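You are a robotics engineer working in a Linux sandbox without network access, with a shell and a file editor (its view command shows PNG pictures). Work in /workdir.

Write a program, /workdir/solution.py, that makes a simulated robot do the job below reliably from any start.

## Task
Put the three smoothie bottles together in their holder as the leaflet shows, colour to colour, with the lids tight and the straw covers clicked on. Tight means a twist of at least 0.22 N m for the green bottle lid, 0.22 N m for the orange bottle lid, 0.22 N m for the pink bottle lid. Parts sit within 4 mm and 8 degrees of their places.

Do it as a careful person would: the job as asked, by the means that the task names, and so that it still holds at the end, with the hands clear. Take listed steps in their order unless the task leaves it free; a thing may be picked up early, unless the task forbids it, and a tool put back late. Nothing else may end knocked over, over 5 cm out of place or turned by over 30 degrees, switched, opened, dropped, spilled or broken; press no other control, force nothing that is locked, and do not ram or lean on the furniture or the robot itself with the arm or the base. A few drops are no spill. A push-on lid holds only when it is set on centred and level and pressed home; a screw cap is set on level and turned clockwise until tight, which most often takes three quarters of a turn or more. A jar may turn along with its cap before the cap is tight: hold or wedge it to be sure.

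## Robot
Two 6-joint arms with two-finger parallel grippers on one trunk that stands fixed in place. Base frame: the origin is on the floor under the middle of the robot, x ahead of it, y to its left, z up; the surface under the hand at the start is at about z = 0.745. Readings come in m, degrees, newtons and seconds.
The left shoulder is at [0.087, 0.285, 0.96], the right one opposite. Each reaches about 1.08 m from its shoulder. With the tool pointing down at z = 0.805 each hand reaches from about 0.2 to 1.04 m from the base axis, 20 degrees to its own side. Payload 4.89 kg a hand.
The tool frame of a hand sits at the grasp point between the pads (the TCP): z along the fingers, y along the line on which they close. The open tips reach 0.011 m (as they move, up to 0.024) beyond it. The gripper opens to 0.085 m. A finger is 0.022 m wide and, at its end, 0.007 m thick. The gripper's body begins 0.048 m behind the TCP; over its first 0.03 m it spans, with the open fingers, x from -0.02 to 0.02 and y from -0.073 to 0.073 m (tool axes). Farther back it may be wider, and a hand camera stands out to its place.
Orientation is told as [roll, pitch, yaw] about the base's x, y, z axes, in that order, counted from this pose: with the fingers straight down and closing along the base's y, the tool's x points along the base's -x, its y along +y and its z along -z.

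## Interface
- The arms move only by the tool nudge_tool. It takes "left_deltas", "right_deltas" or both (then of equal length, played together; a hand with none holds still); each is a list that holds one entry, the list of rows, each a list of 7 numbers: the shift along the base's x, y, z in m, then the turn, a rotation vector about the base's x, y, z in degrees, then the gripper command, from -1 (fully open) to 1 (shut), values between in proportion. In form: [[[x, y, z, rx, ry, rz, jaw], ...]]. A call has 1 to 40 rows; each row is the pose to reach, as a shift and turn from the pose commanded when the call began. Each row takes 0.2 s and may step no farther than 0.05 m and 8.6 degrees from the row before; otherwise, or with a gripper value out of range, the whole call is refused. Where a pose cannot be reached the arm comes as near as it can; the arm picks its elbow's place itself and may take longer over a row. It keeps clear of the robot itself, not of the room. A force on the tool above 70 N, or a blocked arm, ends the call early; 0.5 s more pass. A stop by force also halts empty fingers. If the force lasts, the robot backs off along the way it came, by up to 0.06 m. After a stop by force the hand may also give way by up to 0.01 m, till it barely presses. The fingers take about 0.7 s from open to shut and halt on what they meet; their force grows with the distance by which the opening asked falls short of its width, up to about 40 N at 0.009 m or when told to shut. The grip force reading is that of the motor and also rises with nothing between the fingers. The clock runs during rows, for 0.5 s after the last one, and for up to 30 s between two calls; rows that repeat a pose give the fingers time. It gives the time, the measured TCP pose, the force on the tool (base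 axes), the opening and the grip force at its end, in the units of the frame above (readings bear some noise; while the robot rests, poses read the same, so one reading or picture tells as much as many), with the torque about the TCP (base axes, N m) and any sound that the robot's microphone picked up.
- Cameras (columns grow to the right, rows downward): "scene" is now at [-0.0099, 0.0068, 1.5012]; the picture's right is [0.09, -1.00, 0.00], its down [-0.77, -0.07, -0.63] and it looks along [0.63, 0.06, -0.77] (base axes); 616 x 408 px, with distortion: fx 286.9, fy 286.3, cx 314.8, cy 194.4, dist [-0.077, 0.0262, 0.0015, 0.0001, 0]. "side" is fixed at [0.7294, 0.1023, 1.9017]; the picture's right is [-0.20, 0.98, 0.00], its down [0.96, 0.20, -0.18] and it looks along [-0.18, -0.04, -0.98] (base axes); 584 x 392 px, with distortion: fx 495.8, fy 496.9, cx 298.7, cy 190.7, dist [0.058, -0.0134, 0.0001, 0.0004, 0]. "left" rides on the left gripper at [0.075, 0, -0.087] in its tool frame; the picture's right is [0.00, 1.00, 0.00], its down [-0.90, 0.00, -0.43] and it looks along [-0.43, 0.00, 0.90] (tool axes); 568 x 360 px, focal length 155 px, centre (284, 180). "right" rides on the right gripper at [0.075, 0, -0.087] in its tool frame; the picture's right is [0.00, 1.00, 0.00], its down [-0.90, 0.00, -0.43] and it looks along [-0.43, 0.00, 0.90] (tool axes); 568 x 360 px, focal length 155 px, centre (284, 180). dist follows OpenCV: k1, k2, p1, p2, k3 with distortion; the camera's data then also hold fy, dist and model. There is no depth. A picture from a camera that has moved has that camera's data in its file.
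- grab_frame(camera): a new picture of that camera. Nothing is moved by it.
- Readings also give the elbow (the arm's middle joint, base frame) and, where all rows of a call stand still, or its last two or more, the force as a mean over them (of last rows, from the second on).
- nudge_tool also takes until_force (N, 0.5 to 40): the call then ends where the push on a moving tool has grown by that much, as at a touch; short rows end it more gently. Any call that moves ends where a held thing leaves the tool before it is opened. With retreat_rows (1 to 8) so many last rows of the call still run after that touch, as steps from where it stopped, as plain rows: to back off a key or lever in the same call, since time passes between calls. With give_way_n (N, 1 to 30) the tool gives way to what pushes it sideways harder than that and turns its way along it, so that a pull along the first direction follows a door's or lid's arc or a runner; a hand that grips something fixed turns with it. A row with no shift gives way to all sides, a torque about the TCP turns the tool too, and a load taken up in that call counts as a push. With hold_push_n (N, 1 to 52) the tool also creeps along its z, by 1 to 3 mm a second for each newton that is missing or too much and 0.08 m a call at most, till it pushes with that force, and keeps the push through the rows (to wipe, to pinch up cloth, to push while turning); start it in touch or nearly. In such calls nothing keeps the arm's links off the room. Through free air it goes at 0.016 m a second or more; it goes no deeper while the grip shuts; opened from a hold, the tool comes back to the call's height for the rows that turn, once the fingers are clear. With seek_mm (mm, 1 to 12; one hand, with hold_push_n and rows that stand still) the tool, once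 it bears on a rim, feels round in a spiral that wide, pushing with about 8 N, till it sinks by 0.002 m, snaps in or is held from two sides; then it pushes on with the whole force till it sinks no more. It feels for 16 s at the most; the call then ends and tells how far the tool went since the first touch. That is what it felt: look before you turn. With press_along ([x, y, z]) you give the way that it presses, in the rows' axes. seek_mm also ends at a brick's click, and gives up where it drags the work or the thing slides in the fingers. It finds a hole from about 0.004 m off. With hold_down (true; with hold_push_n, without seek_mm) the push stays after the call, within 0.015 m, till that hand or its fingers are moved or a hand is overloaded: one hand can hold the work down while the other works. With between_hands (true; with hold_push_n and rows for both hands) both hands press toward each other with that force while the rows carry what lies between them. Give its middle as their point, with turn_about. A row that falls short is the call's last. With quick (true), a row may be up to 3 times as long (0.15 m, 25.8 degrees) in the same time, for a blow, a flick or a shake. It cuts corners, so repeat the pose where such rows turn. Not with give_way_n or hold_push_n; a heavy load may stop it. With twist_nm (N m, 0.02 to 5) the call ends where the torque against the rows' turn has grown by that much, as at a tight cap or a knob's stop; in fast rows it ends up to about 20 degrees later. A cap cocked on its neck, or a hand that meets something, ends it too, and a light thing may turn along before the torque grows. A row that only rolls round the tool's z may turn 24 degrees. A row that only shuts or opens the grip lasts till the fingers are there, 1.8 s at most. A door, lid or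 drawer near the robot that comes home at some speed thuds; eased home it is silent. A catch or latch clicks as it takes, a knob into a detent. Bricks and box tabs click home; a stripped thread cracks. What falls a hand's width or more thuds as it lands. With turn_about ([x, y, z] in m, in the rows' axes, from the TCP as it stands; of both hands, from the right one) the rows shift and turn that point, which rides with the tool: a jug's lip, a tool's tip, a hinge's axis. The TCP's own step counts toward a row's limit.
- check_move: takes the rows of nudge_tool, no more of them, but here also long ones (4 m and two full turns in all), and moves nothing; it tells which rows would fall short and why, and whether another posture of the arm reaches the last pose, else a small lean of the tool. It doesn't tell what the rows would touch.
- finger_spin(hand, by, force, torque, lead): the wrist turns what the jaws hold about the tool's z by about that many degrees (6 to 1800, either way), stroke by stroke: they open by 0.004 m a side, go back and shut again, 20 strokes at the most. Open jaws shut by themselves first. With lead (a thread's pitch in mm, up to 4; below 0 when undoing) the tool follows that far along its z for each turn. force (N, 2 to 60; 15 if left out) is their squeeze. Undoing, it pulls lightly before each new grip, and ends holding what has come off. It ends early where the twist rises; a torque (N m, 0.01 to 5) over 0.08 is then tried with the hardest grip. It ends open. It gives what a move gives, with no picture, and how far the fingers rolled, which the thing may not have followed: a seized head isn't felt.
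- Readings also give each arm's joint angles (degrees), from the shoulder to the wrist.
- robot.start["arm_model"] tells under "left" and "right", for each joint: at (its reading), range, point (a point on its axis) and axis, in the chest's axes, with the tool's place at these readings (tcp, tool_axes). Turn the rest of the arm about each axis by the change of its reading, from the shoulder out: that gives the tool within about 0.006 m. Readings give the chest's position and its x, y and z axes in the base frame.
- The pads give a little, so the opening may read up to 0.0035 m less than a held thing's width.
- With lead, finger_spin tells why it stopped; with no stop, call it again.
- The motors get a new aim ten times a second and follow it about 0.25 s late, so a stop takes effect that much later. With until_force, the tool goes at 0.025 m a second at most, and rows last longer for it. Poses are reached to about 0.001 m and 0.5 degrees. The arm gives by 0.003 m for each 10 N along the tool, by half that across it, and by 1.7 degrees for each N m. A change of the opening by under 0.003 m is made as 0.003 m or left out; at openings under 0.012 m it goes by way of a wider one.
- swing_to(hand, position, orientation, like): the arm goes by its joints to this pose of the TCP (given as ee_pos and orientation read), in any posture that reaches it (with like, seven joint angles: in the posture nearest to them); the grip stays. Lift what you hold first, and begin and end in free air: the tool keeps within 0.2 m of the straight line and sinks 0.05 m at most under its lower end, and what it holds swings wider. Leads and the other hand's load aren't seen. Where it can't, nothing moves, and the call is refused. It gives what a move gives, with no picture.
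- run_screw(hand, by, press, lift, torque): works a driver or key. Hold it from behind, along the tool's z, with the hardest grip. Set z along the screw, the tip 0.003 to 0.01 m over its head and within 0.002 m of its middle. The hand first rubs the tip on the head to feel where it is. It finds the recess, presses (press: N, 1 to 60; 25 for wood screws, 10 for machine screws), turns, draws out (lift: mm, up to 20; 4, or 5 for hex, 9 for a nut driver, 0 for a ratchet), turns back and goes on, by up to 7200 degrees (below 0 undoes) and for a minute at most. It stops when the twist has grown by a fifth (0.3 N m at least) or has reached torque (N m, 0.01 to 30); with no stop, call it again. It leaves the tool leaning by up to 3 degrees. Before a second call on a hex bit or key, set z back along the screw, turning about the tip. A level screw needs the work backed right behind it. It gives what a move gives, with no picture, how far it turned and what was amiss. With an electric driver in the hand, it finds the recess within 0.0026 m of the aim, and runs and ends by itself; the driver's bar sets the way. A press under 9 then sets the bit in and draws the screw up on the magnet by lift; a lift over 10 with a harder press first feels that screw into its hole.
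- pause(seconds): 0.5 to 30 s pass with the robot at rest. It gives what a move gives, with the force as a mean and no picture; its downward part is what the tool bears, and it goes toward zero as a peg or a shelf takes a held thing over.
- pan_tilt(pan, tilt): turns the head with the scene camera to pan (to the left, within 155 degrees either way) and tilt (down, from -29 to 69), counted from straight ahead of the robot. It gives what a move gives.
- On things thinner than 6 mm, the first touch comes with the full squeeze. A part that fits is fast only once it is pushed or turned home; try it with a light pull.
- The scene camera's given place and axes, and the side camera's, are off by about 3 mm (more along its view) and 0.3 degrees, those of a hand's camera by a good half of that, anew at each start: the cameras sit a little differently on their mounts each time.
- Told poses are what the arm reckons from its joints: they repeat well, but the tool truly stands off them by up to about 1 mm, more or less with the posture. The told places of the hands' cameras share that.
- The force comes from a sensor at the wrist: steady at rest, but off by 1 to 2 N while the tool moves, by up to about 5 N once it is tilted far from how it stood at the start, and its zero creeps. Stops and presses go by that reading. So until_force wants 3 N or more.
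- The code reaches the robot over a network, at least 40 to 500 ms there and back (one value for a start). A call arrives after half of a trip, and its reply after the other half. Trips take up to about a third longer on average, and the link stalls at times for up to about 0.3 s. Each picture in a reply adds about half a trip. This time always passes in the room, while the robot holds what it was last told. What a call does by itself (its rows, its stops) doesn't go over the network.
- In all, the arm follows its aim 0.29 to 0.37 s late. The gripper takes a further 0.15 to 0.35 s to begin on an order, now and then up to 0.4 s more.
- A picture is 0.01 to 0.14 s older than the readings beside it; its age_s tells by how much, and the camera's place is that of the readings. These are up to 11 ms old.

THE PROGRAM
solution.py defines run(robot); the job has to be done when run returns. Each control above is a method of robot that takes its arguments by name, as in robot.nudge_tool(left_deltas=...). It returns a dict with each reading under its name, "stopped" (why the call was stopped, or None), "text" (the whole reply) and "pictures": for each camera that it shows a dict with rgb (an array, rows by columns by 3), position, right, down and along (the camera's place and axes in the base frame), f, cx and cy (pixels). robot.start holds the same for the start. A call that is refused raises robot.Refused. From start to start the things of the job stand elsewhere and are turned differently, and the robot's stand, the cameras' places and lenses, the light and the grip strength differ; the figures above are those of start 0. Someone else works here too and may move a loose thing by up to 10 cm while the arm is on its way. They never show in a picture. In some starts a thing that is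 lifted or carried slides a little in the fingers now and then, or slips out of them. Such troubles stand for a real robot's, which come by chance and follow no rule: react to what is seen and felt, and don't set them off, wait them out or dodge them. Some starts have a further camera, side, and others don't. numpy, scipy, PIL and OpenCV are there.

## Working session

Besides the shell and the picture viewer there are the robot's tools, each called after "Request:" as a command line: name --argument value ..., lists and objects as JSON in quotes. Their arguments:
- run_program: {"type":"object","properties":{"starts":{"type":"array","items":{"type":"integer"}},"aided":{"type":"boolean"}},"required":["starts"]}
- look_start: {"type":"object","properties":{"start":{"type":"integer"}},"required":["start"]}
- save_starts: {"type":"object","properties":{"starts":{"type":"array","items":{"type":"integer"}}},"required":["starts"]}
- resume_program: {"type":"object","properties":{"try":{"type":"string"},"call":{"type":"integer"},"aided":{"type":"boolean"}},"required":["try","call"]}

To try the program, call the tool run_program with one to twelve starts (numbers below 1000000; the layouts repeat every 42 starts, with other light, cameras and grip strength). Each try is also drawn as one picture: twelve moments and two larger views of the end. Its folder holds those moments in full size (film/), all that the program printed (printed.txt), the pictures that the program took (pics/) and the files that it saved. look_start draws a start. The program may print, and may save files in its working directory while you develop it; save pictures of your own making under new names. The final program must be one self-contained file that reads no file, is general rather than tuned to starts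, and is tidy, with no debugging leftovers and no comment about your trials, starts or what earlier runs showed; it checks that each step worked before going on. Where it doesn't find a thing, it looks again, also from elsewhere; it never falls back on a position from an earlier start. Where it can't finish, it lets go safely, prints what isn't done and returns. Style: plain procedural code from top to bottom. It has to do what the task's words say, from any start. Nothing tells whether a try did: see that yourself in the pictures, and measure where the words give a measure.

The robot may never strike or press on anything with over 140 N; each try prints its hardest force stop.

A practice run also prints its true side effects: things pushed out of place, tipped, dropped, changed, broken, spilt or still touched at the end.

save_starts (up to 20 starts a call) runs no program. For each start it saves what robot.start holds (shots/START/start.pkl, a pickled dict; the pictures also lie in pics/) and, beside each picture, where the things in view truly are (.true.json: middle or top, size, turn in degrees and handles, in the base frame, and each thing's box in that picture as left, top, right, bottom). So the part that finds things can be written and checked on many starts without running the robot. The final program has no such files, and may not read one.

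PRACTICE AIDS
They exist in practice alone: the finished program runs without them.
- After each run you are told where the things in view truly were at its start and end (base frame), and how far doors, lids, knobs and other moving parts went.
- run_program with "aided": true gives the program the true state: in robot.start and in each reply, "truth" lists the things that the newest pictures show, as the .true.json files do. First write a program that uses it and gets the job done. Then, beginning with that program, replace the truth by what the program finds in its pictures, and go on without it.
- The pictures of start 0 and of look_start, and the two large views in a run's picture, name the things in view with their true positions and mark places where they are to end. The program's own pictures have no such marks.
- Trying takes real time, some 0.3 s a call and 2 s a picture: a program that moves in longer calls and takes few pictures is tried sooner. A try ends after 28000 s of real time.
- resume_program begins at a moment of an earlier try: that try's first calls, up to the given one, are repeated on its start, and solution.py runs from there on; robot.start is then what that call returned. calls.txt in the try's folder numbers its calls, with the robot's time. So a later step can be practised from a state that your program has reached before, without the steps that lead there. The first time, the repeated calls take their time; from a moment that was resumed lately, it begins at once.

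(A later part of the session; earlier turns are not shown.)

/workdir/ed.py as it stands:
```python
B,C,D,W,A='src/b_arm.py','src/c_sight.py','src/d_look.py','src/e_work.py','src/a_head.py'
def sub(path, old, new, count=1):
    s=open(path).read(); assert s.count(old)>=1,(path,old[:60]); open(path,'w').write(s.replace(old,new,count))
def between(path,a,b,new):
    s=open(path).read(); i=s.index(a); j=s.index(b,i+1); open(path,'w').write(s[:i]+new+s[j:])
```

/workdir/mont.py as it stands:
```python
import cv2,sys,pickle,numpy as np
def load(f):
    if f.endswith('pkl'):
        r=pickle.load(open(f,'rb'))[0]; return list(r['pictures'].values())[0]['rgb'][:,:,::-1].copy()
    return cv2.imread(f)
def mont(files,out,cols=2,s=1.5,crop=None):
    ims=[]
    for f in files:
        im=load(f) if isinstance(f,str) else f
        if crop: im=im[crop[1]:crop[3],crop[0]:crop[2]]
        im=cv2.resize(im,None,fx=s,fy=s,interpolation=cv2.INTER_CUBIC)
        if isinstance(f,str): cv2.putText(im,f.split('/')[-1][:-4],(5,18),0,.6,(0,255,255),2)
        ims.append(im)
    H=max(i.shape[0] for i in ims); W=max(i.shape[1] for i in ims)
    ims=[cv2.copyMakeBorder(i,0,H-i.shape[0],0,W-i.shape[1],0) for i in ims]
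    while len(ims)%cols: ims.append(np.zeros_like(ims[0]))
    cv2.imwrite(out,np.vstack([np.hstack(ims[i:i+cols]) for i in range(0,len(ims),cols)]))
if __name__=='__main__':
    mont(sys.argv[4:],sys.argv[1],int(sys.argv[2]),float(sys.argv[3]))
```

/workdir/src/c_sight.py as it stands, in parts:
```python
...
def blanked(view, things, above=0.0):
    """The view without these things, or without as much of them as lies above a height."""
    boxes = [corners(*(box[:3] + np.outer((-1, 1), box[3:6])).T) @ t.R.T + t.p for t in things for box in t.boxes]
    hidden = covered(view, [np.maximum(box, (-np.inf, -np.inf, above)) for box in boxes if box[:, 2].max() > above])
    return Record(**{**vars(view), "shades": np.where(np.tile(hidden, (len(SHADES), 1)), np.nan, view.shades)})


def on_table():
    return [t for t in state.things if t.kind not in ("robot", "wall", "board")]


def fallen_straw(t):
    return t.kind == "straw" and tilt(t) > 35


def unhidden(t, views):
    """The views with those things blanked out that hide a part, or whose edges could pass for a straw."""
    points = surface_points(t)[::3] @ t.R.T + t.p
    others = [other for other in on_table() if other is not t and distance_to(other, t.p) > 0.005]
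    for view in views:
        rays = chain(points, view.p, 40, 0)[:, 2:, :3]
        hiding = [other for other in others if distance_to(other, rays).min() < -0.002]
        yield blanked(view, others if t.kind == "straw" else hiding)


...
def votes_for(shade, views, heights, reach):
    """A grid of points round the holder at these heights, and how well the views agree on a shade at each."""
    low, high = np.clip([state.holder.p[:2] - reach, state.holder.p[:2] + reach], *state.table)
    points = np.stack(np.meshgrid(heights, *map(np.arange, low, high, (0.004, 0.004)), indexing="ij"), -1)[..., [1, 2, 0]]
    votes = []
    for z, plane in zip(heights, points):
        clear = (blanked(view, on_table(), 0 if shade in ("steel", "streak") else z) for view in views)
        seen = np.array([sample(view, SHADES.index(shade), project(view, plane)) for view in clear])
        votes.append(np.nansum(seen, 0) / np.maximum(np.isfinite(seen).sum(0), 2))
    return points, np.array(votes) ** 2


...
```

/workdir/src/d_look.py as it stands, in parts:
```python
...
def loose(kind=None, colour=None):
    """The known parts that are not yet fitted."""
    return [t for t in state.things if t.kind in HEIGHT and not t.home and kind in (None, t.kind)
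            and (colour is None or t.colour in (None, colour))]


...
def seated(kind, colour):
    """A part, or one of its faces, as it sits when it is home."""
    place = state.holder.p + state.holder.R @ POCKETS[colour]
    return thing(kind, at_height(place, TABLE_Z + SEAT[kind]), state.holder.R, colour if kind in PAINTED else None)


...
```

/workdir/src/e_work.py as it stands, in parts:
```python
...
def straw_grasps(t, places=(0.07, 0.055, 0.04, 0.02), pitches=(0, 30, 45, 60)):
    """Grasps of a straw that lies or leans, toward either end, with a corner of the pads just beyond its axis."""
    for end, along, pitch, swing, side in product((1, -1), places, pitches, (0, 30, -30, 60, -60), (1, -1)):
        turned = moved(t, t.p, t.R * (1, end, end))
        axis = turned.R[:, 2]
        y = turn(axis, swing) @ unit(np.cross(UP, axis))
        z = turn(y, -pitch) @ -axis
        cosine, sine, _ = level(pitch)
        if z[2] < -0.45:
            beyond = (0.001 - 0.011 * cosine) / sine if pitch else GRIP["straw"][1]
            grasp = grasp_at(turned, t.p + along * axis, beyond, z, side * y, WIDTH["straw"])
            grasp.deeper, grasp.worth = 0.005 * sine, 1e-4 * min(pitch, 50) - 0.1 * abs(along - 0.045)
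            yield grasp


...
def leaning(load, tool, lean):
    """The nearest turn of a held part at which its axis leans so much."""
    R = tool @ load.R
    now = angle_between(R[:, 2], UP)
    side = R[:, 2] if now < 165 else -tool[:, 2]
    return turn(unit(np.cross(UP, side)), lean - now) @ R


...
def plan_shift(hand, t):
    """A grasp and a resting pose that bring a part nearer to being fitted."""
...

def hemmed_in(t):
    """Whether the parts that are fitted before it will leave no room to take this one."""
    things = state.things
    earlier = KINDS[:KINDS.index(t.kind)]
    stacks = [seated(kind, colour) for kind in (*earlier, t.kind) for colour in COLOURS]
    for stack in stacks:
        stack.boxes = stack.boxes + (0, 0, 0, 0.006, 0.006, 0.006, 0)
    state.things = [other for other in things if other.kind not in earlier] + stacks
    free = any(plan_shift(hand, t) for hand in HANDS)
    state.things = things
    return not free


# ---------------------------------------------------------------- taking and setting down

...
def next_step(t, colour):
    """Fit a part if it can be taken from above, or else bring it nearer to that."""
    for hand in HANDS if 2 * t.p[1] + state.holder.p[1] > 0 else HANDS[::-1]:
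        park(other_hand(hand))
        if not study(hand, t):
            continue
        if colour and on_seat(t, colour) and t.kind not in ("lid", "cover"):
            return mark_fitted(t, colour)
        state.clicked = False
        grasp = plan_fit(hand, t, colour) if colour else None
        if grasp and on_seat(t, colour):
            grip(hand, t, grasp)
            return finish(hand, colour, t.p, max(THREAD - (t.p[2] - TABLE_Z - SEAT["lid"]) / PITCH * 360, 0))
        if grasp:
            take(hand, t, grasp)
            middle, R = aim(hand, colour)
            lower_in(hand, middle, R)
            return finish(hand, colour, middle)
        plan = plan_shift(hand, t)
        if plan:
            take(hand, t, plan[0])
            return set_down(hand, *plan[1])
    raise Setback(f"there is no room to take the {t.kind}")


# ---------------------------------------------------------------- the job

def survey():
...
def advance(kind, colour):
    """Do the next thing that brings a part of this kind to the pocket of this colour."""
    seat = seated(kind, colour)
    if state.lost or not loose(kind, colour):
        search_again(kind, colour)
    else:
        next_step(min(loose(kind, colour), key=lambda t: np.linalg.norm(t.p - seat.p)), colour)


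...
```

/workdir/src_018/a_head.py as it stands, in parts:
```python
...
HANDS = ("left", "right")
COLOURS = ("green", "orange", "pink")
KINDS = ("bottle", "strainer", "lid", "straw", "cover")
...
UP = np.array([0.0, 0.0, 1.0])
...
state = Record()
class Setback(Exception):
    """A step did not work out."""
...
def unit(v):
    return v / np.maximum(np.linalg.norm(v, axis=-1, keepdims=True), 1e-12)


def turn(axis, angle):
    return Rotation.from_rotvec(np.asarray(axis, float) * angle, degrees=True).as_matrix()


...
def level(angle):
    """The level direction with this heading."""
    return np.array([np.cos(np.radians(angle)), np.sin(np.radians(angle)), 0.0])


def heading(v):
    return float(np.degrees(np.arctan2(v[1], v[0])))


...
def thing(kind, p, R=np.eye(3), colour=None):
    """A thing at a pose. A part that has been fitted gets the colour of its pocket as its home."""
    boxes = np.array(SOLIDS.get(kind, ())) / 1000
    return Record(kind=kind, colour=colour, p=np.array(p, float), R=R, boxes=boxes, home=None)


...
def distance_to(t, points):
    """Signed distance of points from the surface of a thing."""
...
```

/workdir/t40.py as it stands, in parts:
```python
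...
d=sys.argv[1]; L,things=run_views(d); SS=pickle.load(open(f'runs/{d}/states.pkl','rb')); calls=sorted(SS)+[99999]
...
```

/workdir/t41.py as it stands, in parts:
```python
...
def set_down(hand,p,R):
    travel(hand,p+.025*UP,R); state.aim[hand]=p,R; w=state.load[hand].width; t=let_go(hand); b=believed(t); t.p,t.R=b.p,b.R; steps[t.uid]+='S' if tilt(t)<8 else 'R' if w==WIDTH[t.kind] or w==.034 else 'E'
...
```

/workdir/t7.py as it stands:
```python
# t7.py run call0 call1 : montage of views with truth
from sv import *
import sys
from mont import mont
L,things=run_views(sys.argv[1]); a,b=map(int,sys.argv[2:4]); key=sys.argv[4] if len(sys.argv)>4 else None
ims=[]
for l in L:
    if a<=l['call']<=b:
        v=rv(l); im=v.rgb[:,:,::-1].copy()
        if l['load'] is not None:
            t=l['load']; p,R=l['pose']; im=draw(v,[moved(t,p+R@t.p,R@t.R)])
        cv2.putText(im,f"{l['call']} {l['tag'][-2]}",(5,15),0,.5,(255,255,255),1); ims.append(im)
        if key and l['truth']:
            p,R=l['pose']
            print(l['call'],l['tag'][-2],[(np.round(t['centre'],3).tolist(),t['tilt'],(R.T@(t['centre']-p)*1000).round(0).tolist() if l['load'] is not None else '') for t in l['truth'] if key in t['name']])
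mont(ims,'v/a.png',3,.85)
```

```bash
cd /workdir; python - <<'E'
exec(open('/workdir/ed.py').read())
sub(W,"y = turn(axis, swing) @ unit(np.cross(UP, axis))\n        z = turn(y, -pitch)","y = turn(axis, swing) @ level(heading(axis) + 90)\n        z = turn(y, -pitch)")
sub(W,"side = R[:, 2] if now < 165 else -tool[:, 2]","side = -tool[:, 2] if now > 165 else tool[:, 2] if now < 1 < lean else R[:, 2]")
between(W,"def hemmed_in(t):","# ---------------------------------------------------------------- taking",'''def has_room(t, things):
    """Whether a hand would have room to take a part, if it were among these things."""
    known, state.things = state.things, things
    free = any(plan_shift(hand, t) for hand in HANDS)
    state.things = known
    return free


def hemmed_in(t):
    """Whether the parts that are fitted before it will leave no room to take this one."""
    earlier = KINDS[:KINDS.index(t.kind)]
    stacks = [seated(kind, colour) for kind in (*earlier, t.kind) for colour in COLOURS]
    for stack in stacks:
        stack.boxes = stack.boxes + (0, 0, 0, 0.006, 0.006, 0.006, 0)
    return not has_room(t, [other for other in state.things if other.kind not in earlier] + stacks)


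def in_the_way(t):
    """The loose part to take away first, if loose parts are what leaves no room to take this one."""
    near = [other for other in loose() if other is not t and distance_to(other, t.p) < 0.12]
    if near and has_room(t, [other for other in state.things if not any(other is one for one in near)]):
        return min(near, key=lambda other: distance_to(other, t.p))
    return None


''')
sub(W,'''            return set_down(hand, *plan[1])
    raise Setback(f"there is no room to take the {t.kind}")''','''            return set_down(hand, *plan[1])
    neighbour = colour and in_the_way(t)
    if neighbour:
        return next_step(neighbour, None)
    t.put_off += 1
    raise Setback(f"there is no room to take the {t.kind}")''')
sub(W,"key=lambda t: np.linalg.norm(t.p - seat.p)), colour)","key=lambda t: (t.put_off, np.linalg.norm(t.p - seat.p))), colour)")
sub(A,"boxes=boxes, home=None)","boxes=boxes, home=None, put_off=0)")
E
(timeout 500 python t41.py 1 30 strainer 1 > /tmp/a.txt) & (timeout 500 python t41.py 1 30 lid 1 > /tmp/b.txt); wait; cut -c1-200 /tmp/a.txt /tmp/b.txt; cat t40.py; grep -v "text\|in hand\|holder \|press" runs/021_start84/log.txt | grep -n -A40 "RELEASE straw" | cut -c1-170 | head -90
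```

```text
{1: 'R', 'x': 'RRSF'} True [ 0.46 -0.03] strainer [ 0.064 -0.004  0.772] 180 -7 green [] 3s
{2: 'R', 'x': 'ESF'} True [0.56 0.07] strainer [ 0.09  -0.072  0.777] 79 -58 pink [] 3s
{0: 'R', 'x': 'RSF'} True [ 0.46 -0.03] strainer [0.102 0.046 0.777] 79 155 pink [] 3s
{1: 'R', 'x': 'ESF', 0: 'R'} True [ 0.56 -0.08] strainer [0.079 0.026 0.777] 79 -58 orange [] 5s
{1: 'R', 'x': 'RRSF'} True [ 0.46 -0.08] strainer [ 0.071 -0.015  0.772] 180 132 pink [] 3s
{2: 'R', 'x': 'SF'} True [ 0.56 -0.03] strainer [ 0.064 -0.056  0.772] 0 0 green [] 2s
{1: 'R', 'x': 'ESF', 0: 'R', 2: 'R'} True [0.46 0.07] strainer [0.099 0.    0.777] 79 28 pink [] 7s
{0: 'R', 'x': 'ESF'} True [0.41 0.07] strainer [0.065 0.081 0.777] 79 -171 orange [] 3s
{0: 'R', 'x': 'RRSF'} True [0.46 0.02] strainer [0.093 0.058 0.772] 180 -172 pink [] 2s
strainer 1 [((np.int64(0), True), 6), ((np.int64(79), True), 11), ((np.int64(180), True), 13)]
{'x': ''} False [0.61 0.12] lid [0.068 0.087 0.777] 145 109 orange ['SETBACK advance lid orange there is no room to take the lid'] 0s
{1: 'R', 'x': 'RSF'} True [ 0.46 -0.03] lid [ 0.064 -0.004  0.775] 180 -7 green [] 2s
{'x': ''} False [ 0.51 -0.08] lid [ 0.104 -0.106  0.777] 145 -65 orange ['SETBACK advance lid orange there is no room to take the lid'] 0s
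{0: 'R', 'x': 'RRSF'} True [0.56 0.07] lid [0.095 0.066 0.775] 180 -59 green [] 3s
{1: 'R', 'x': 'ESF'} True [0.51 0.02] lid [0.069 0.013 0.783] 90 71 orange [] 3s
{1: 'R', 'x': 'SF'} True [ 0.61 -0.08] lid [ 0.072 -0.024  0.775] 0 0 pink [] 2s
{2: 'R', 'x': 'RRSF'} True [0.41 0.02] lid [ 0.084 -0.057  0.775] 180 142 green [] 3s
{2: 'R', 'x': 'RRSF'} True [0.46 0.07] lid [ 0.072 -0.036  0.775] 180 -179 orange [] 3s
{2: 'R', 'x': 'F'} True [0.51 0.02] lid [ 0.091 -0.064  0.775] 0 0 pink [] 2s
lid 1 [((np.int64(0), True), 5), ((np.int64(90), True), 8), ((np.int64(145), False), 2), ((np.int64(145), True), 3), ((np.int64(180), True), 12)]
# t40.py run call : the search that begins at this call, offline
exec(open('/workdir/sv.py').read())
exec(compile(open('/workdir/src/d_look.py').read(),'d_look','exec'))
import sys
def note(*a): print('  ',*a)
d=sys.argv[1]; L,things=run_views(d); SS=pickle.load(open(f'runs/{d}/states.pkl','rb')); calls=sorted(SS)+[99999]
for c in map(int,sys.argv[2:]):
    S=pickle.loads(SS[c]); vars(state).update(S); state.load={}
    state.stand=[t for t in state.things if t.kind=='stand'][0]
    state.table=state.holder.p[:2]+(-.17,-.78),state.holder.p[:2]+(.62,.78); state.strictness=1
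    LL=[l for l in L if c<l['call']<=calls[calls.index(c)+1]]; V=[rv(l) for l in LL]
    print(c,len(V),missing())
    for k,col in dict.fromkeys(missing()):
        print(' truth',{(x['name'],*x['centre'],x['tilt']) for l in LL for x in l['truth'] or () if kind_of(x['name'])==k and (col or '') in x['name']})
        for s in (candidates,perched_candidates) if k!='straw' else (lambda k,c,V:straw_candidates(V),):
            t0=time.time(); F=[believed(f) for f in s(k,col,V)]
            print(' ',s.__name__,'%.0fs'%(time.time()-t0),[(*f.p.round(3).tolist(),round(tilt(f)),round(plainness(f),2),round(f.merit),'X'*overlaps(f)) for f in sorted(F,key=plainness,reverse=True)[:4]])
126: 539 1065.3 RELEASE straw [0.636 0.083 1.028] 0
127- 541 1068.2 SETBACK advance straw green the left arm was stopped on its way | None
128- 541 1068.2 > advance straw green
129- 541 1068.2 LOST straw [0.636 0.083 1.028]
130- 567 1113.1 at seat straw end 4 [ 2.5 -2.4  0. ] 0.0 0.08
131- 567 1113.1 found straw None [0.63  0.157 0.761] 90 0.57 candidates
132- 567 1113.1 > advance straw green
133- 575 1136.3 studied straw None left 4 [0.6297 0.1563 0.761 ] 90 0.51 dz 1.3
134- 577 1139.5 before grasp straw [-0.9  2.9  0. ] 0.61 lean 30 0.024
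135- 580 1146.2 gripped straw 0.0082 44.4 [-0.3, 0.8, 0.8]
136- 584 1151.5 aim straw [0.5683 0.105  0.8925] 0.48 [-0.1 -0.2  0. ] -0.1
137- 590 1167.1 lowered straw (0, 0) False -4.2 [2.5, -2.8, -2.6]
138- 594 1171.8 at seat straw end 1 [2.6 3.7 0. ] 0.0 0.43
139- 594 1171.8 > advance straw orange
140- 602 1187.8 studied straw None left 4 [0.7084 0.0214 0.841 ] 0 0.67 dz -0.8
141- 604 1189.7 before grasp straw [-0.7  0.3  0. ] 0.79 lean 0 0.024
142- 607 1195.9 gripped straw 0.0074 44.8 [-0.3, 1.0, 0.7]
143: 610 1200.5 RELEASE straw [0.667 0.006 0.906] 0
144- 612 1203.5 SETBACK advance straw orange the left arm was stopped on its way | None
145- 612 1203.5 > advance straw orange
146- 612 1203.5 LOST straw [0.667 0.006 0.905]
147- 638 1250.7 at seat straw end 4 [ 4.  -0.5  0. ] 0.0 0.06
148- 638 1250.7 found straw None [0.706 0.019 0.841] 0 0.31 candidates
149- 638 1250.7 > advance straw orange
150- 646 1275.0 studied straw None left 4 [0.7076 0.0214 0.841 ] 0 0.27 dz 4.3
151- 648 1276.9 before grasp straw [-1.   0.6  0. ] 0.27 lean 0 0.024
152- 651 1283.2 gripped straw 0.0 35.2 [0.1, 0.8, 1.7]
153- 652 1284.6 SETBACK advance straw orange the fingers did not get the straw | None
154- 652 1284.6 > advance straw orange
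155- 661 1299.3 studied straw None left 4 [0.7079 0.0201 0.841 ] 0 0.27 dz 4.0
156- 663 1301.3 before grasp straw [-0.8  2.5  0. ] 0.3 lean 0 0.024
157- 666 1307.8 gripped straw 0.0 36.1 [-0.1, 0.9, 0.9]
158- 667 1309.2 SETBACK advance straw orange the fingers did not get the straw | None
159- 667 1309.2 > advance straw pink
160- 677 1330.3 studied straw None right 4 [ 0.7058 -0.035   0.841 ] 0 0.67 dz 0.4
161- 679 1332.2 before grasp straw [-0.5 -0.3  0. ] 0.6 lean 0 0.024
162- 682 1338.5 gripped straw 0.0074 44.8 [-0.2, 1.3, -0.1]
163- 686 1344.7 aim straw [ 0.5638 -0.0669  0.8925] 0.63 [-1.2 -1.8  0. ] -0.6
164- 690 1358.2 lowered straw (0, 0) True -0.4 [0.2, 0.8, 0.7]
165- 694 1362.9 at seat straw end 1 [-1.3 -0.3  0. ] 0.0 0.91
166- 694 1362.9 > advance straw orange
167- 703 1382.9 studied straw None left 4 [0.7079 0.0217 0.841 ] 0 0.29 dz 4.4
168- 705 1384.8 before grasp straw [-1.4  0.3  0. ] 0.28 lean 0 0.024
169- 708 1391.5 gripped straw 0.0 35.8 [0.2, 0.9, 0.7]
170- 709 1392.9 SETBACK advance straw orange the fingers did not get the straw | None
171- 709 1392.9 > advance straw orange
172- 718 1407.8 studied straw None left 4 [0.7079 0.0225 0.841 ] 0 0.28 dz 4.7
173- 720 1409.6 before grasp straw [-0.7  0.2  0. ] 0.28 lean 0 0.024
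174- 723 1415.9 gripped straw 0.0 33.4 [0.1, 0.7, -0.1]
175- 724 1417.3 SETBACK advance straw orange the fingers did not get the straw | None
176- 724 1417.3 > advance straw orange
177- 733 1432.2 studied straw None left 4 [0.7079 0.0216 0.841 ] 0 0.29 dz 5.8
178- 735 1434.1 before grasp straw [-1.4  0.8  0. ] 0.29 lean 0 0.024
179- 738 1440.4 gripped straw 0.0 36.0 [-0.2, 0.7, 0.4]
180- 739 1442.0 SETBACK advance straw orange the fingers did not get the straw | None
181- 739 1442.0 > advance straw orange
182- 748 1456.8 studied straw None left 4 [0.708  0.0224 0.841 ] 0 0.28 dz 5.0
183- 750 1458.7 before grasp straw [-0.9  0.6  0. ] 0.29 lean 0 0.024
```

```bash
cd /workdir; python - <<'E'
import glob,re,collections,numpy as np
S=collections.defaultdict(list)
for f in sorted(glob.glob('runs/0[12][5-9_0-1]*/log.txt')):
    for l in open(f):
        m=re.search(r'studied straw None \w+ (\d) \[.*\] (\d+) ([\d.-]+) dz',l)
        if m: S['studied',int(m[2])>35,int(m[2])>3].append((float(m[3]),f[5:16]))
        m=re.search(r'found straw None \[.*\] (\d+) ([\d.-]+)',l)
        if m: S['found',int(m[1])>35,int(m[1])>3].append((float(m[2]),f[5:16]))
        m=re.search(r'before grasp straw \[.*\] ([\d.-]+) lean (\d+)',l)
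        if m: S['before',int(m[2])>0].append((float(m[1]),f[5:16]))
for k,v in S.items():
    v.sort(); print(k,len(v),np.percentile([a for a,b in v],[25,50,75]),[x for x in v if '84' not in x[1]][:9])
E
python t40.py 021_start84 612; python t7.py 021_start84 612 640
```

```text
('before', False) 150 [0.58 0.65 0.71] [(0.34, '020_start81'), (0.4, '019_start81'), (0.42, '018_start81'), (0.44, '015_start7/'), (0.44, '018_start74'), (0.47, '017_start67'), (0.47, '020_start81'), (0.48, '017_start65'), (0.48, '021_start88')]
('studied', False, False) 150 [0.535 0.63  0.68 ] [(0.32, '020_start81'), (0.35, '015_start19'), (0.38, '017_start56'), (0.4, '015_start7/'), (0.41, '018_start74'), (0.42, '018_start78'), (0.43, '021_start82'), (0.45, '015_start19'), (0.45, '021_start88')]
('found', True, True) 18 [0.54  0.625 0.68 ] [(0.29, '019_start81'), (0.4, '021_start92'), (0.51, '021_start85'), (0.52, '021_start92'), (0.53, '021_start87'), (0.58, '021_start86'), (0.62, '021_start85'), (0.62, '021_start90'), (0.63, '021_start87')]
('studied', True, True) 28 [0.2675 0.57   0.6925] [(0.01, '021_start86'), (0.25, '019_start81'), (0.26, '019_start81'), (0.26, '019_start81'), (0.26, '019_start81'), (0.26, '019_start81'), (0.26, '019_start81'), (0.27, '019_start81'), (0.27, '019_start81')]
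('before', True) 17 [0.6  0.7  0.78] [(0.48, '021_start92'), (0.53, '021_start92'), (0.59, '021_start85'), (0.59, '021_start90'), (0.6, '021_start91'), (0.63, '021_start86'), (0.69, '021_start88'), (0.7, '021_start85'), (0.72, '021_start87')]
('found', False, False) 1 [0.31 0.31 0.31] []
612 12 [('straw', None)]
 truth {('steel straw', 0.706, -0.035, 0.841, 0), ('steel straw', 0.568, 0.104, 0.85, 0), ('steel straw', 0.667, 0.005, 0.841, 0)}
  <lambda> 9s [(0.695, 0.018, 0.799, 24, np.float64(2.18), 25, ''), (0.707, -0.034, 0.841, 0, np.float64(1.98), 381, ''), (0.985, 0.019, 0.955, 90, np.float64(1.31), 17, ''), (0.761, 0.163, 0.828, 34, np.float64(1.08), 49, '')]
```

View /workdir/v/a.png

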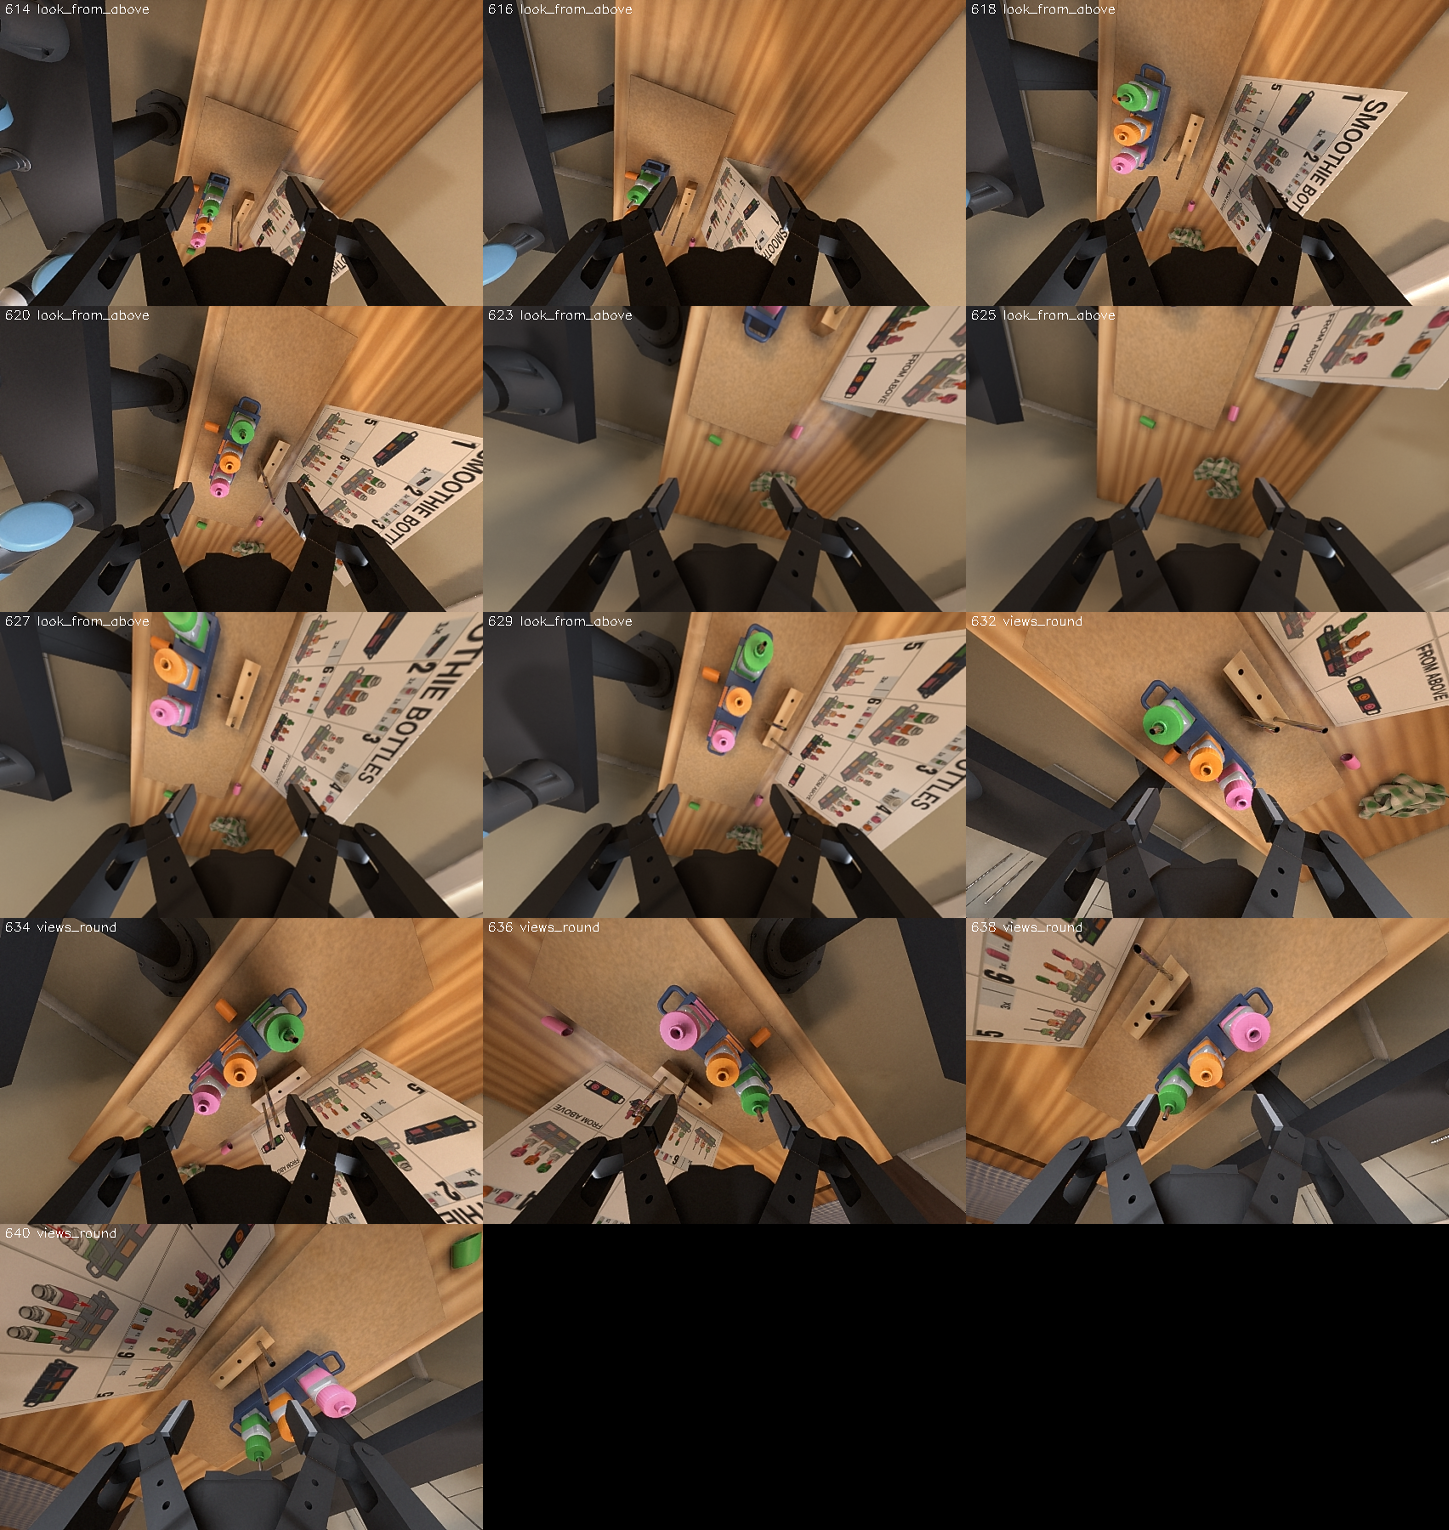

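```bash
cd /workdir; cat t7.py; cat t37.py
```

```text
# t7.py run call0 call1 : montage of views with truth
from sv import *
import sys
from mont import mont
L,things=run_views(sys.argv[1]); a,b=map(int,sys.argv[2:4]); key=sys.argv[4] if len(sys.argv)>4 else None
ims=[]
for l in L:
    if a<=l['call']<=b:
        v=rv(l); im=v.rgb[:,:,::-1].copy()
        if l['load'] is not None:
            t=l['load']; p,R=l['pose']; im=draw(v,[moved(t,p+R@t.p,R@t.R)])
        cv2.putText(im,f"{l['call']} {l['tag'][-2]}",(5,15),0,.5,(255,255,255),1); ims.append(im)
        if key and l['truth']:
            p,R=l['pose']
            print(l['call'],l['tag'][-2],[(np.round(t['centre'],3).tolist(),t['tilt'],(R.T@(t['centre']-p)*1000).round(0).tolist() if l['load'] is not None else '') for t in l['truth'] if key in t['name']])
mont(ims,'v/a.png',3,.85)
from sv import *
import sys
from mont import mont
ims=[]
for d,sel in [('019_start81',lambda l:104<l['call']<131),('019_start81',lambda l:130<l['call']<155),('018_start81',lambda l:418<l['call']<434)]+[(f'014_start{s}',lambda l:'overview' in l['tag'] and 'survey' not in l['tag']) for s in (5,9,14,22,27)]:
    L,things=run_views(d)
    if d[:3]=='018': things=pickle.loads(pickle.load(open(f'runs/{d}/states.pkl','rb'))[418])['things']
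    if d[:3]=='019': things=pickle.loads(pickle.load(open(f'runs/{d}/states.pkl','rb'))[104])['things']
    state.things=things; state.stand=[t for t in things if t.kind=='stand'][0]; state.holder=[t for t in things if t.kind=='holder'][0]
    state.table=state.holder.p[:2]+(-.17,-.78),state.holder.p[:2]+(.62,.78)
    V=[l for l in L if sel(l)]; views=[rv(l) for l in V]
    T={tuple(x['centre']):x['tilt'] for l in V for x in l['truth'] if 'steel' in x['name']}
    t0=time.time(); F=list(straw_candidates(views)); print(d,len(V),T,'%.0fs'%(time.time()-t0))
    for f in sorted(F,key=lambda f:-f.merit)[:5]:
        c=min(T,key=lambda c:np.linalg.norm(c-f.p)); print('   ',f.p.round(3),round(tilt(f)),round(f.share,2),round(f.merit),'err',((f.p-c)@f.R*1000).round(0),T[c])
    for v in best_views(state.holder.p,views,3): ims.append(crop(v,[f for f in F if f.share>.3],state.holder.p+(.03,0,0),.25,480))
mont(ims,'v/a.png',3,1)
```

```bash
cd /workdir; python t37.py > /tmp/before.txt 2>&1; python - <<'E'
exec(open('/workdir/ed.py').read())
sub(C,'''def on_table():
    return [t for t in state.things if t.kind not in ("robot", "wall", "board")]
''','''def on_table(*but):
    return [t for t in state.things if t.kind not in ("robot", "wall", "board", *but)]
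''')
sub(C,'''    others = [other for other in on_table() if other is not t and distance_to(other, t.p) > 0.005]
''','''    things = on_table("stand") if t.kind == "straw" and not fallen_straw(t) else on_table()
    others = [other for other in things if other is not t and distance_to(other, t.p) > 0.005]
''')
sub(C,'''    votes = []
    for z, plane in zip(heights, points):
        clear = (blanked(view, on_table(), 0 if shade in ("steel", "streak") else z) for view in views)
''','''    things = on_table("stand") if shade == "streak" else on_table()
    votes = []
    for z, plane in zip(heights, points):
        clear = (blanked(view, things, 0 if shade in ("steel", "streak") else z) for view in views)
''')
E
python t40.py 021_start84 612; python t37.py > /tmp/after.txt 2>&1; paste <(cut -c1-75 /tmp/before.txt) <(cut -c1-75 /tmp/after.txt)
```

```text
612 12 [('straw', None)]
 truth {('steel straw', 0.568, 0.104, 0.85, 0), ('steel straw', 0.706, -0.035, 0.841, 0), ('steel straw', 0.667, 0.005, 0.841, 0)}
  <lambda> 9s [(0.707, -0.034, 0.841, 0, np.float64(1.98), 381, ''), (0.985, 0.019, 0.955, 90, np.float64(1.31), 17, ''), (0.675, 0.005, 0.81, 8, np.float64(1.24), 150, ''), (0.761, 0.161, 0.83, 33, np.float64(1.07), 46, '')]
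019_start81 12 {(0.615, 0.124, 0.85): 3, (0.614, 0.207, 0.85): 0, (0.611, -	019_start81 12 {(0.615, 0.124, 0.85): 3, (0.614, 0.207, 0.85): 0, (0.611, -
    [ 0.611 -0.04   0.84 ] 0 0.77 383 err [-0.  0. -1.] 0	    [ 0.611 -0.038  0.84 ] 1 0.78 387 err [-2.  0. -1.] 0
    [0.954 0.426 0.746] 91 0.21 48 err [ 108.  335. -225.] 0	    [ 0.62  -0.021  0.872] 27 0.26 52 err [ 5.  0. 37.] 0
    [0.757 0.119 0.841] 0 0.21 44 err [142.  -5.  -9.] 3	    [0.954 0.426 0.746] 91 0.21 48 err [ 108.  335. -225.] 0
    [0.868 0.381 0.911] 88 0.21 22 err [ -56. -248.  184.] 0	    [0.757 0.119 0.841] 0 0.21 44 err [142.  -5.  -9.] 3
    [0.757 0.175 0.841] 0 0.17 15 err [143. -32.  -9.] 0	    [0.868 0.381 0.911] 88 0.21 22 err [ -56. -248.  184.] 0
019_start81 11 {(0.615, 0.124, 0.85): 3, (0.614, 0.207, 0.85): 0, (0.611, -	019_start81 11 {(0.615, 0.124, 0.85): 3, (0.614, 0.207, 0.85): 0, (0.611, -
    [ 0.612 -0.037  0.839] 2 0.78 335 err [-2.  1. -2.] 0	    [ 0.611 -0.04   0.851] 3 0.46 181 err [-1.  1. 10.] 0
    [0.951 0.426 0.749] 91 0.23 49 err [ 106.  332. -224.] 0	    [0.74  0.076 0.84 ] 27 0.26 78 err [-114.  -21.  -68.] 3
    [0.758 0.119 0.841] 0 0.2 36 err [143.  -5.  -9.] 3	    [0.951 0.426 0.749] 91 0.23 49 err [ 106.  332. -224.] 0
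    [0.757 0.064 0.841] 0 0.19 32 err [142. -60.  -9.] 3	    [0.758 0.119 0.841] 0 0.2 36 err [143.  -5.  -9.] 3
    [0.863 0.405 0.942] 65 0.18 7 err [-216.   52. -246.] 0	    [0.757 0.064 0.841] 0 0.19 32 err [142. -60.  -9.] 3
018_start81 7 {(0.706, 0.074, 0.761): 90, (0.756, 0.121, 0.841): 0, (0.756,	018_start81 7 {(0.706, 0.074, 0.761): 90, (0.756, 0.121, 0.841): 0, (0.756,
    [0.705 0.073 0.762] 87 0.59 275 err [-0. -1.  1.] 90	    [0.705 0.055 0.763] 89 0.57 276 err [ -2.   0. -19.] 90
    [0.705 0.055 0.762] 89 0.57 275 err [ -1.   0. -19.] 90	    [0.705 0.073 0.761] 88 0.59 275 err [-0. -1.  1.] 90
    [0.756 0.066 0.841] 0 0.5 175 err [-0. -0.  0.] 0	    [0.756 0.066 0.841] 0 0.5 175 err [-0. -0.  0.] 0
    [0.756 0.12  0.841] 0 0.43 115 err [-0. -1.  0.] 0	    [0.756 0.12  0.841] 0 0.43 115 err [-0. -1.  0.] 0
    [0.69  0.053 0.814] 40 0.38 99 err [-46.  20.  31.] 90	    [0.689 0.051 0.816] 39 0.39 102 err [-46.  25.  33.] 90
014_start5 8 {(0.513, -0.15, 0.761): 90, (0.436, 0.03, 0.809): 58, (0.517, 	014_start5 8 {(0.513, -0.15, 0.761): 90, (0.436, 0.03, 0.809): 58, (0.517, 
    [0.427 0.018 0.823] 59 0.72 180 err [-4.  2. 20.] 58	    [ 0.506 -0.171  0.764] 87 0.54 130 err [ -4.   1. -22.] 90
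    [ 0.506 -0.171  0.765] 85 0.52 125 err [ -6.   0. -22.] 90	    [0.427 0.018 0.823] 59 0.71 120 err [-4.  2. 20.] 58
    [ 0.499 -0.214  0.79 ] 58 0.45 61 err [10. -3. 71.] 90	    [ 0.408 -0.024  0.867] 39 0.33 56 err [  2. -27.  80.] 58
    [ 0.603 -0.09   0.841] 0 0.25 50 err [ 86. -20.  39.] 60	    [ 0.603 -0.09   0.841] 0 0.25 50 err [ 86. -20.  39.] 60
    [ 0.4   -0.03   0.874] 39 0.28 46 err [  4. -31.  90.] 58	    [ 0.493 -0.227  0.793] 54 0.39 48 err [20. -3. 83.] 90
014_start9 8 {(0.502, 0.249, 0.761): 90, (0.522, 0.169, 0.792): 112, (0.417	014_start9 8 {(0.502, 0.249, 0.761): 90, (0.522, 0.169, 0.792): 112, (0.417
    [0.498 0.252 0.762] 90 0.71 334 err [-1.  1. -5.] 90	    [0.497 0.252 0.762] 90 0.71 335 err [-1. -1.  6.] 90
    [0.513 0.164 0.797] 68 0.74 126 err [-1.  0. 11.] 112	    [0.513 0.163 0.797] 66 0.72 174 err [-1.  0. 12.] 112
    [0.511 0.162 0.823] 45 0.6 80 err [-13.   1.  31.] 112	    [0.511 0.162 0.823] 44 0.61 81 err [-12.   1.  31.] 112
    [ 0.608 -0.033  0.841] 0 0.27 63 err [  86. -202.   49.] 112	    [ 0.608 -0.033  0.841] 0 0.27 63 err [  86. -202.   49.] 112
    [0.605 0.023 0.841] 0 0.18 18 err [  83. -146.   49.] 112	    [0.605 0.023 0.841] 0 0.18 18 err [  83. -146.   49.] 112
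014_start14 8 {(0.613, -0.208, 0.761): 90, (0.58, -0.051, 0.761): 90, (0.24	014_start14 8 {(0.613, -0.208, 0.761): 90, (0.58, -0.051, 0.761): 90, (0.24
    [ 0.58  -0.05   0.762] 90 0.57 274 err [-1.  0. -1.] 90	    [ 0.581 -0.054  0.761] 91 0.57 281 err [-1.  1.  4.] 90
    [ 0.611 -0.21   0.767] 93 0.5 151 err [-6. -2.  1.] 90	    [ 0.611 -0.209  0.768] 91 0.5 151 err [-7. -2.  1.] 90
    [ 0.618 -0.272  0.797] 65 0.34 68 err [-5. -5. 74.] 90	    [ 0.616 -0.274  0.767] 76 0.42 96 err [10. -1. 66.] 90
    [ 0.684 -0.044  0.805] 33 0.29 57 err [ -34. -102.   36.] 90	    [ 0.681 -0.106  0.832] 35 0.29 69 err [ -7. 107.  83.] 90
    [ 0.656 -0.085  0.841] 0 0.26 56 err [ 76. -34.  80.] 90	    [ 0.656 -0.085  0.841] 0 0.26 56 err [ 76. -34.  80.] 90
014_start22 8 {(0.444, 0.23, 0.761): 90, (0.44, 0.186, 0.845): 12, (0.492, 	014_start22 8 {(0.444, 0.23, 0.761): 90, (0.44, 0.186, 0.845): 12, (0.492, 
    [ 0.499 -0.024  0.76 ] 90 0.63 223 err [  1.   1. -23.] 90	    [ 0.492 -0.003  0.762] 85 0.66 228 err [-1.  1. -1.] 90
    [0.482 0.019 0.785] 61 0.62 124 err [-10.   1.  32.] 90	    [ 0.495 -0.016  0.78 ] 60 0.49 134 err [-24.   2.  -3.] 90
    [0.44  0.241 0.764] 82 0.51 123 err [ -4.  -0. -11.] 90	    [0.434 0.258 0.759] 85 0.48 127 err [ -1.  -0. -29.] 90
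    [0.481 0.018 0.801] 40 0.57 85 err [-8.  1. 45.] 90	    [0.426 0.286 0.801] 47 0.4 83 err [10.  1. 70.] 90
    [0.557 0.015 0.841] 0 0.28 69 err [65. 17. 80.] 90	    [0.535 0.038 0.833] 33 0.36 75 err [  0. -40.  83.] 90
014_start27 8 {(0.496, -0.131, 0.811): 90, (0.588, -0.115, 0.84): 9, (0.229	014_start27 8 {(0.496, -0.131, 0.811): 90, (0.588, -0.115, 0.84): 9, (0.229
    [ 0.524 -0.128  0.813] 91 0.53 149 err [ -1.  -0. -28.] 90	    [ 0.587 -0.119  0.832] 9 0.4 156 err [-1. -3. -8.] 9
    [ 0.554 -0.142  0.845] 38 0.42 83 err [ -7. -43.  -4.] 9	    [ 0.525 -0.128  0.812] 88 0.54 141 err [ -2.  -0. -29.] 90
    [ 0.578 -0.081  0.916] 31 0.56 48 err [-51. -34.  58.] 9	    [ 0.603 -0.019  0.858] 5 0.48 62 err [95. -9. 26.] 9
    [ 0.542 -0.156  0.874] 43 0.46 28 err [22.  6. 67.] 9	    [0.6   0.006 0.828] 1 0.37 24 err [ 74.  96. -11.] 9
    [ 0.617 -0.083  0.823] 35 0.3 17 err [-27.   1. -38.] 9	    [ 0.56  -0.143  0.848] 40 0.3 23 err [25.  1. 32.] 9
```

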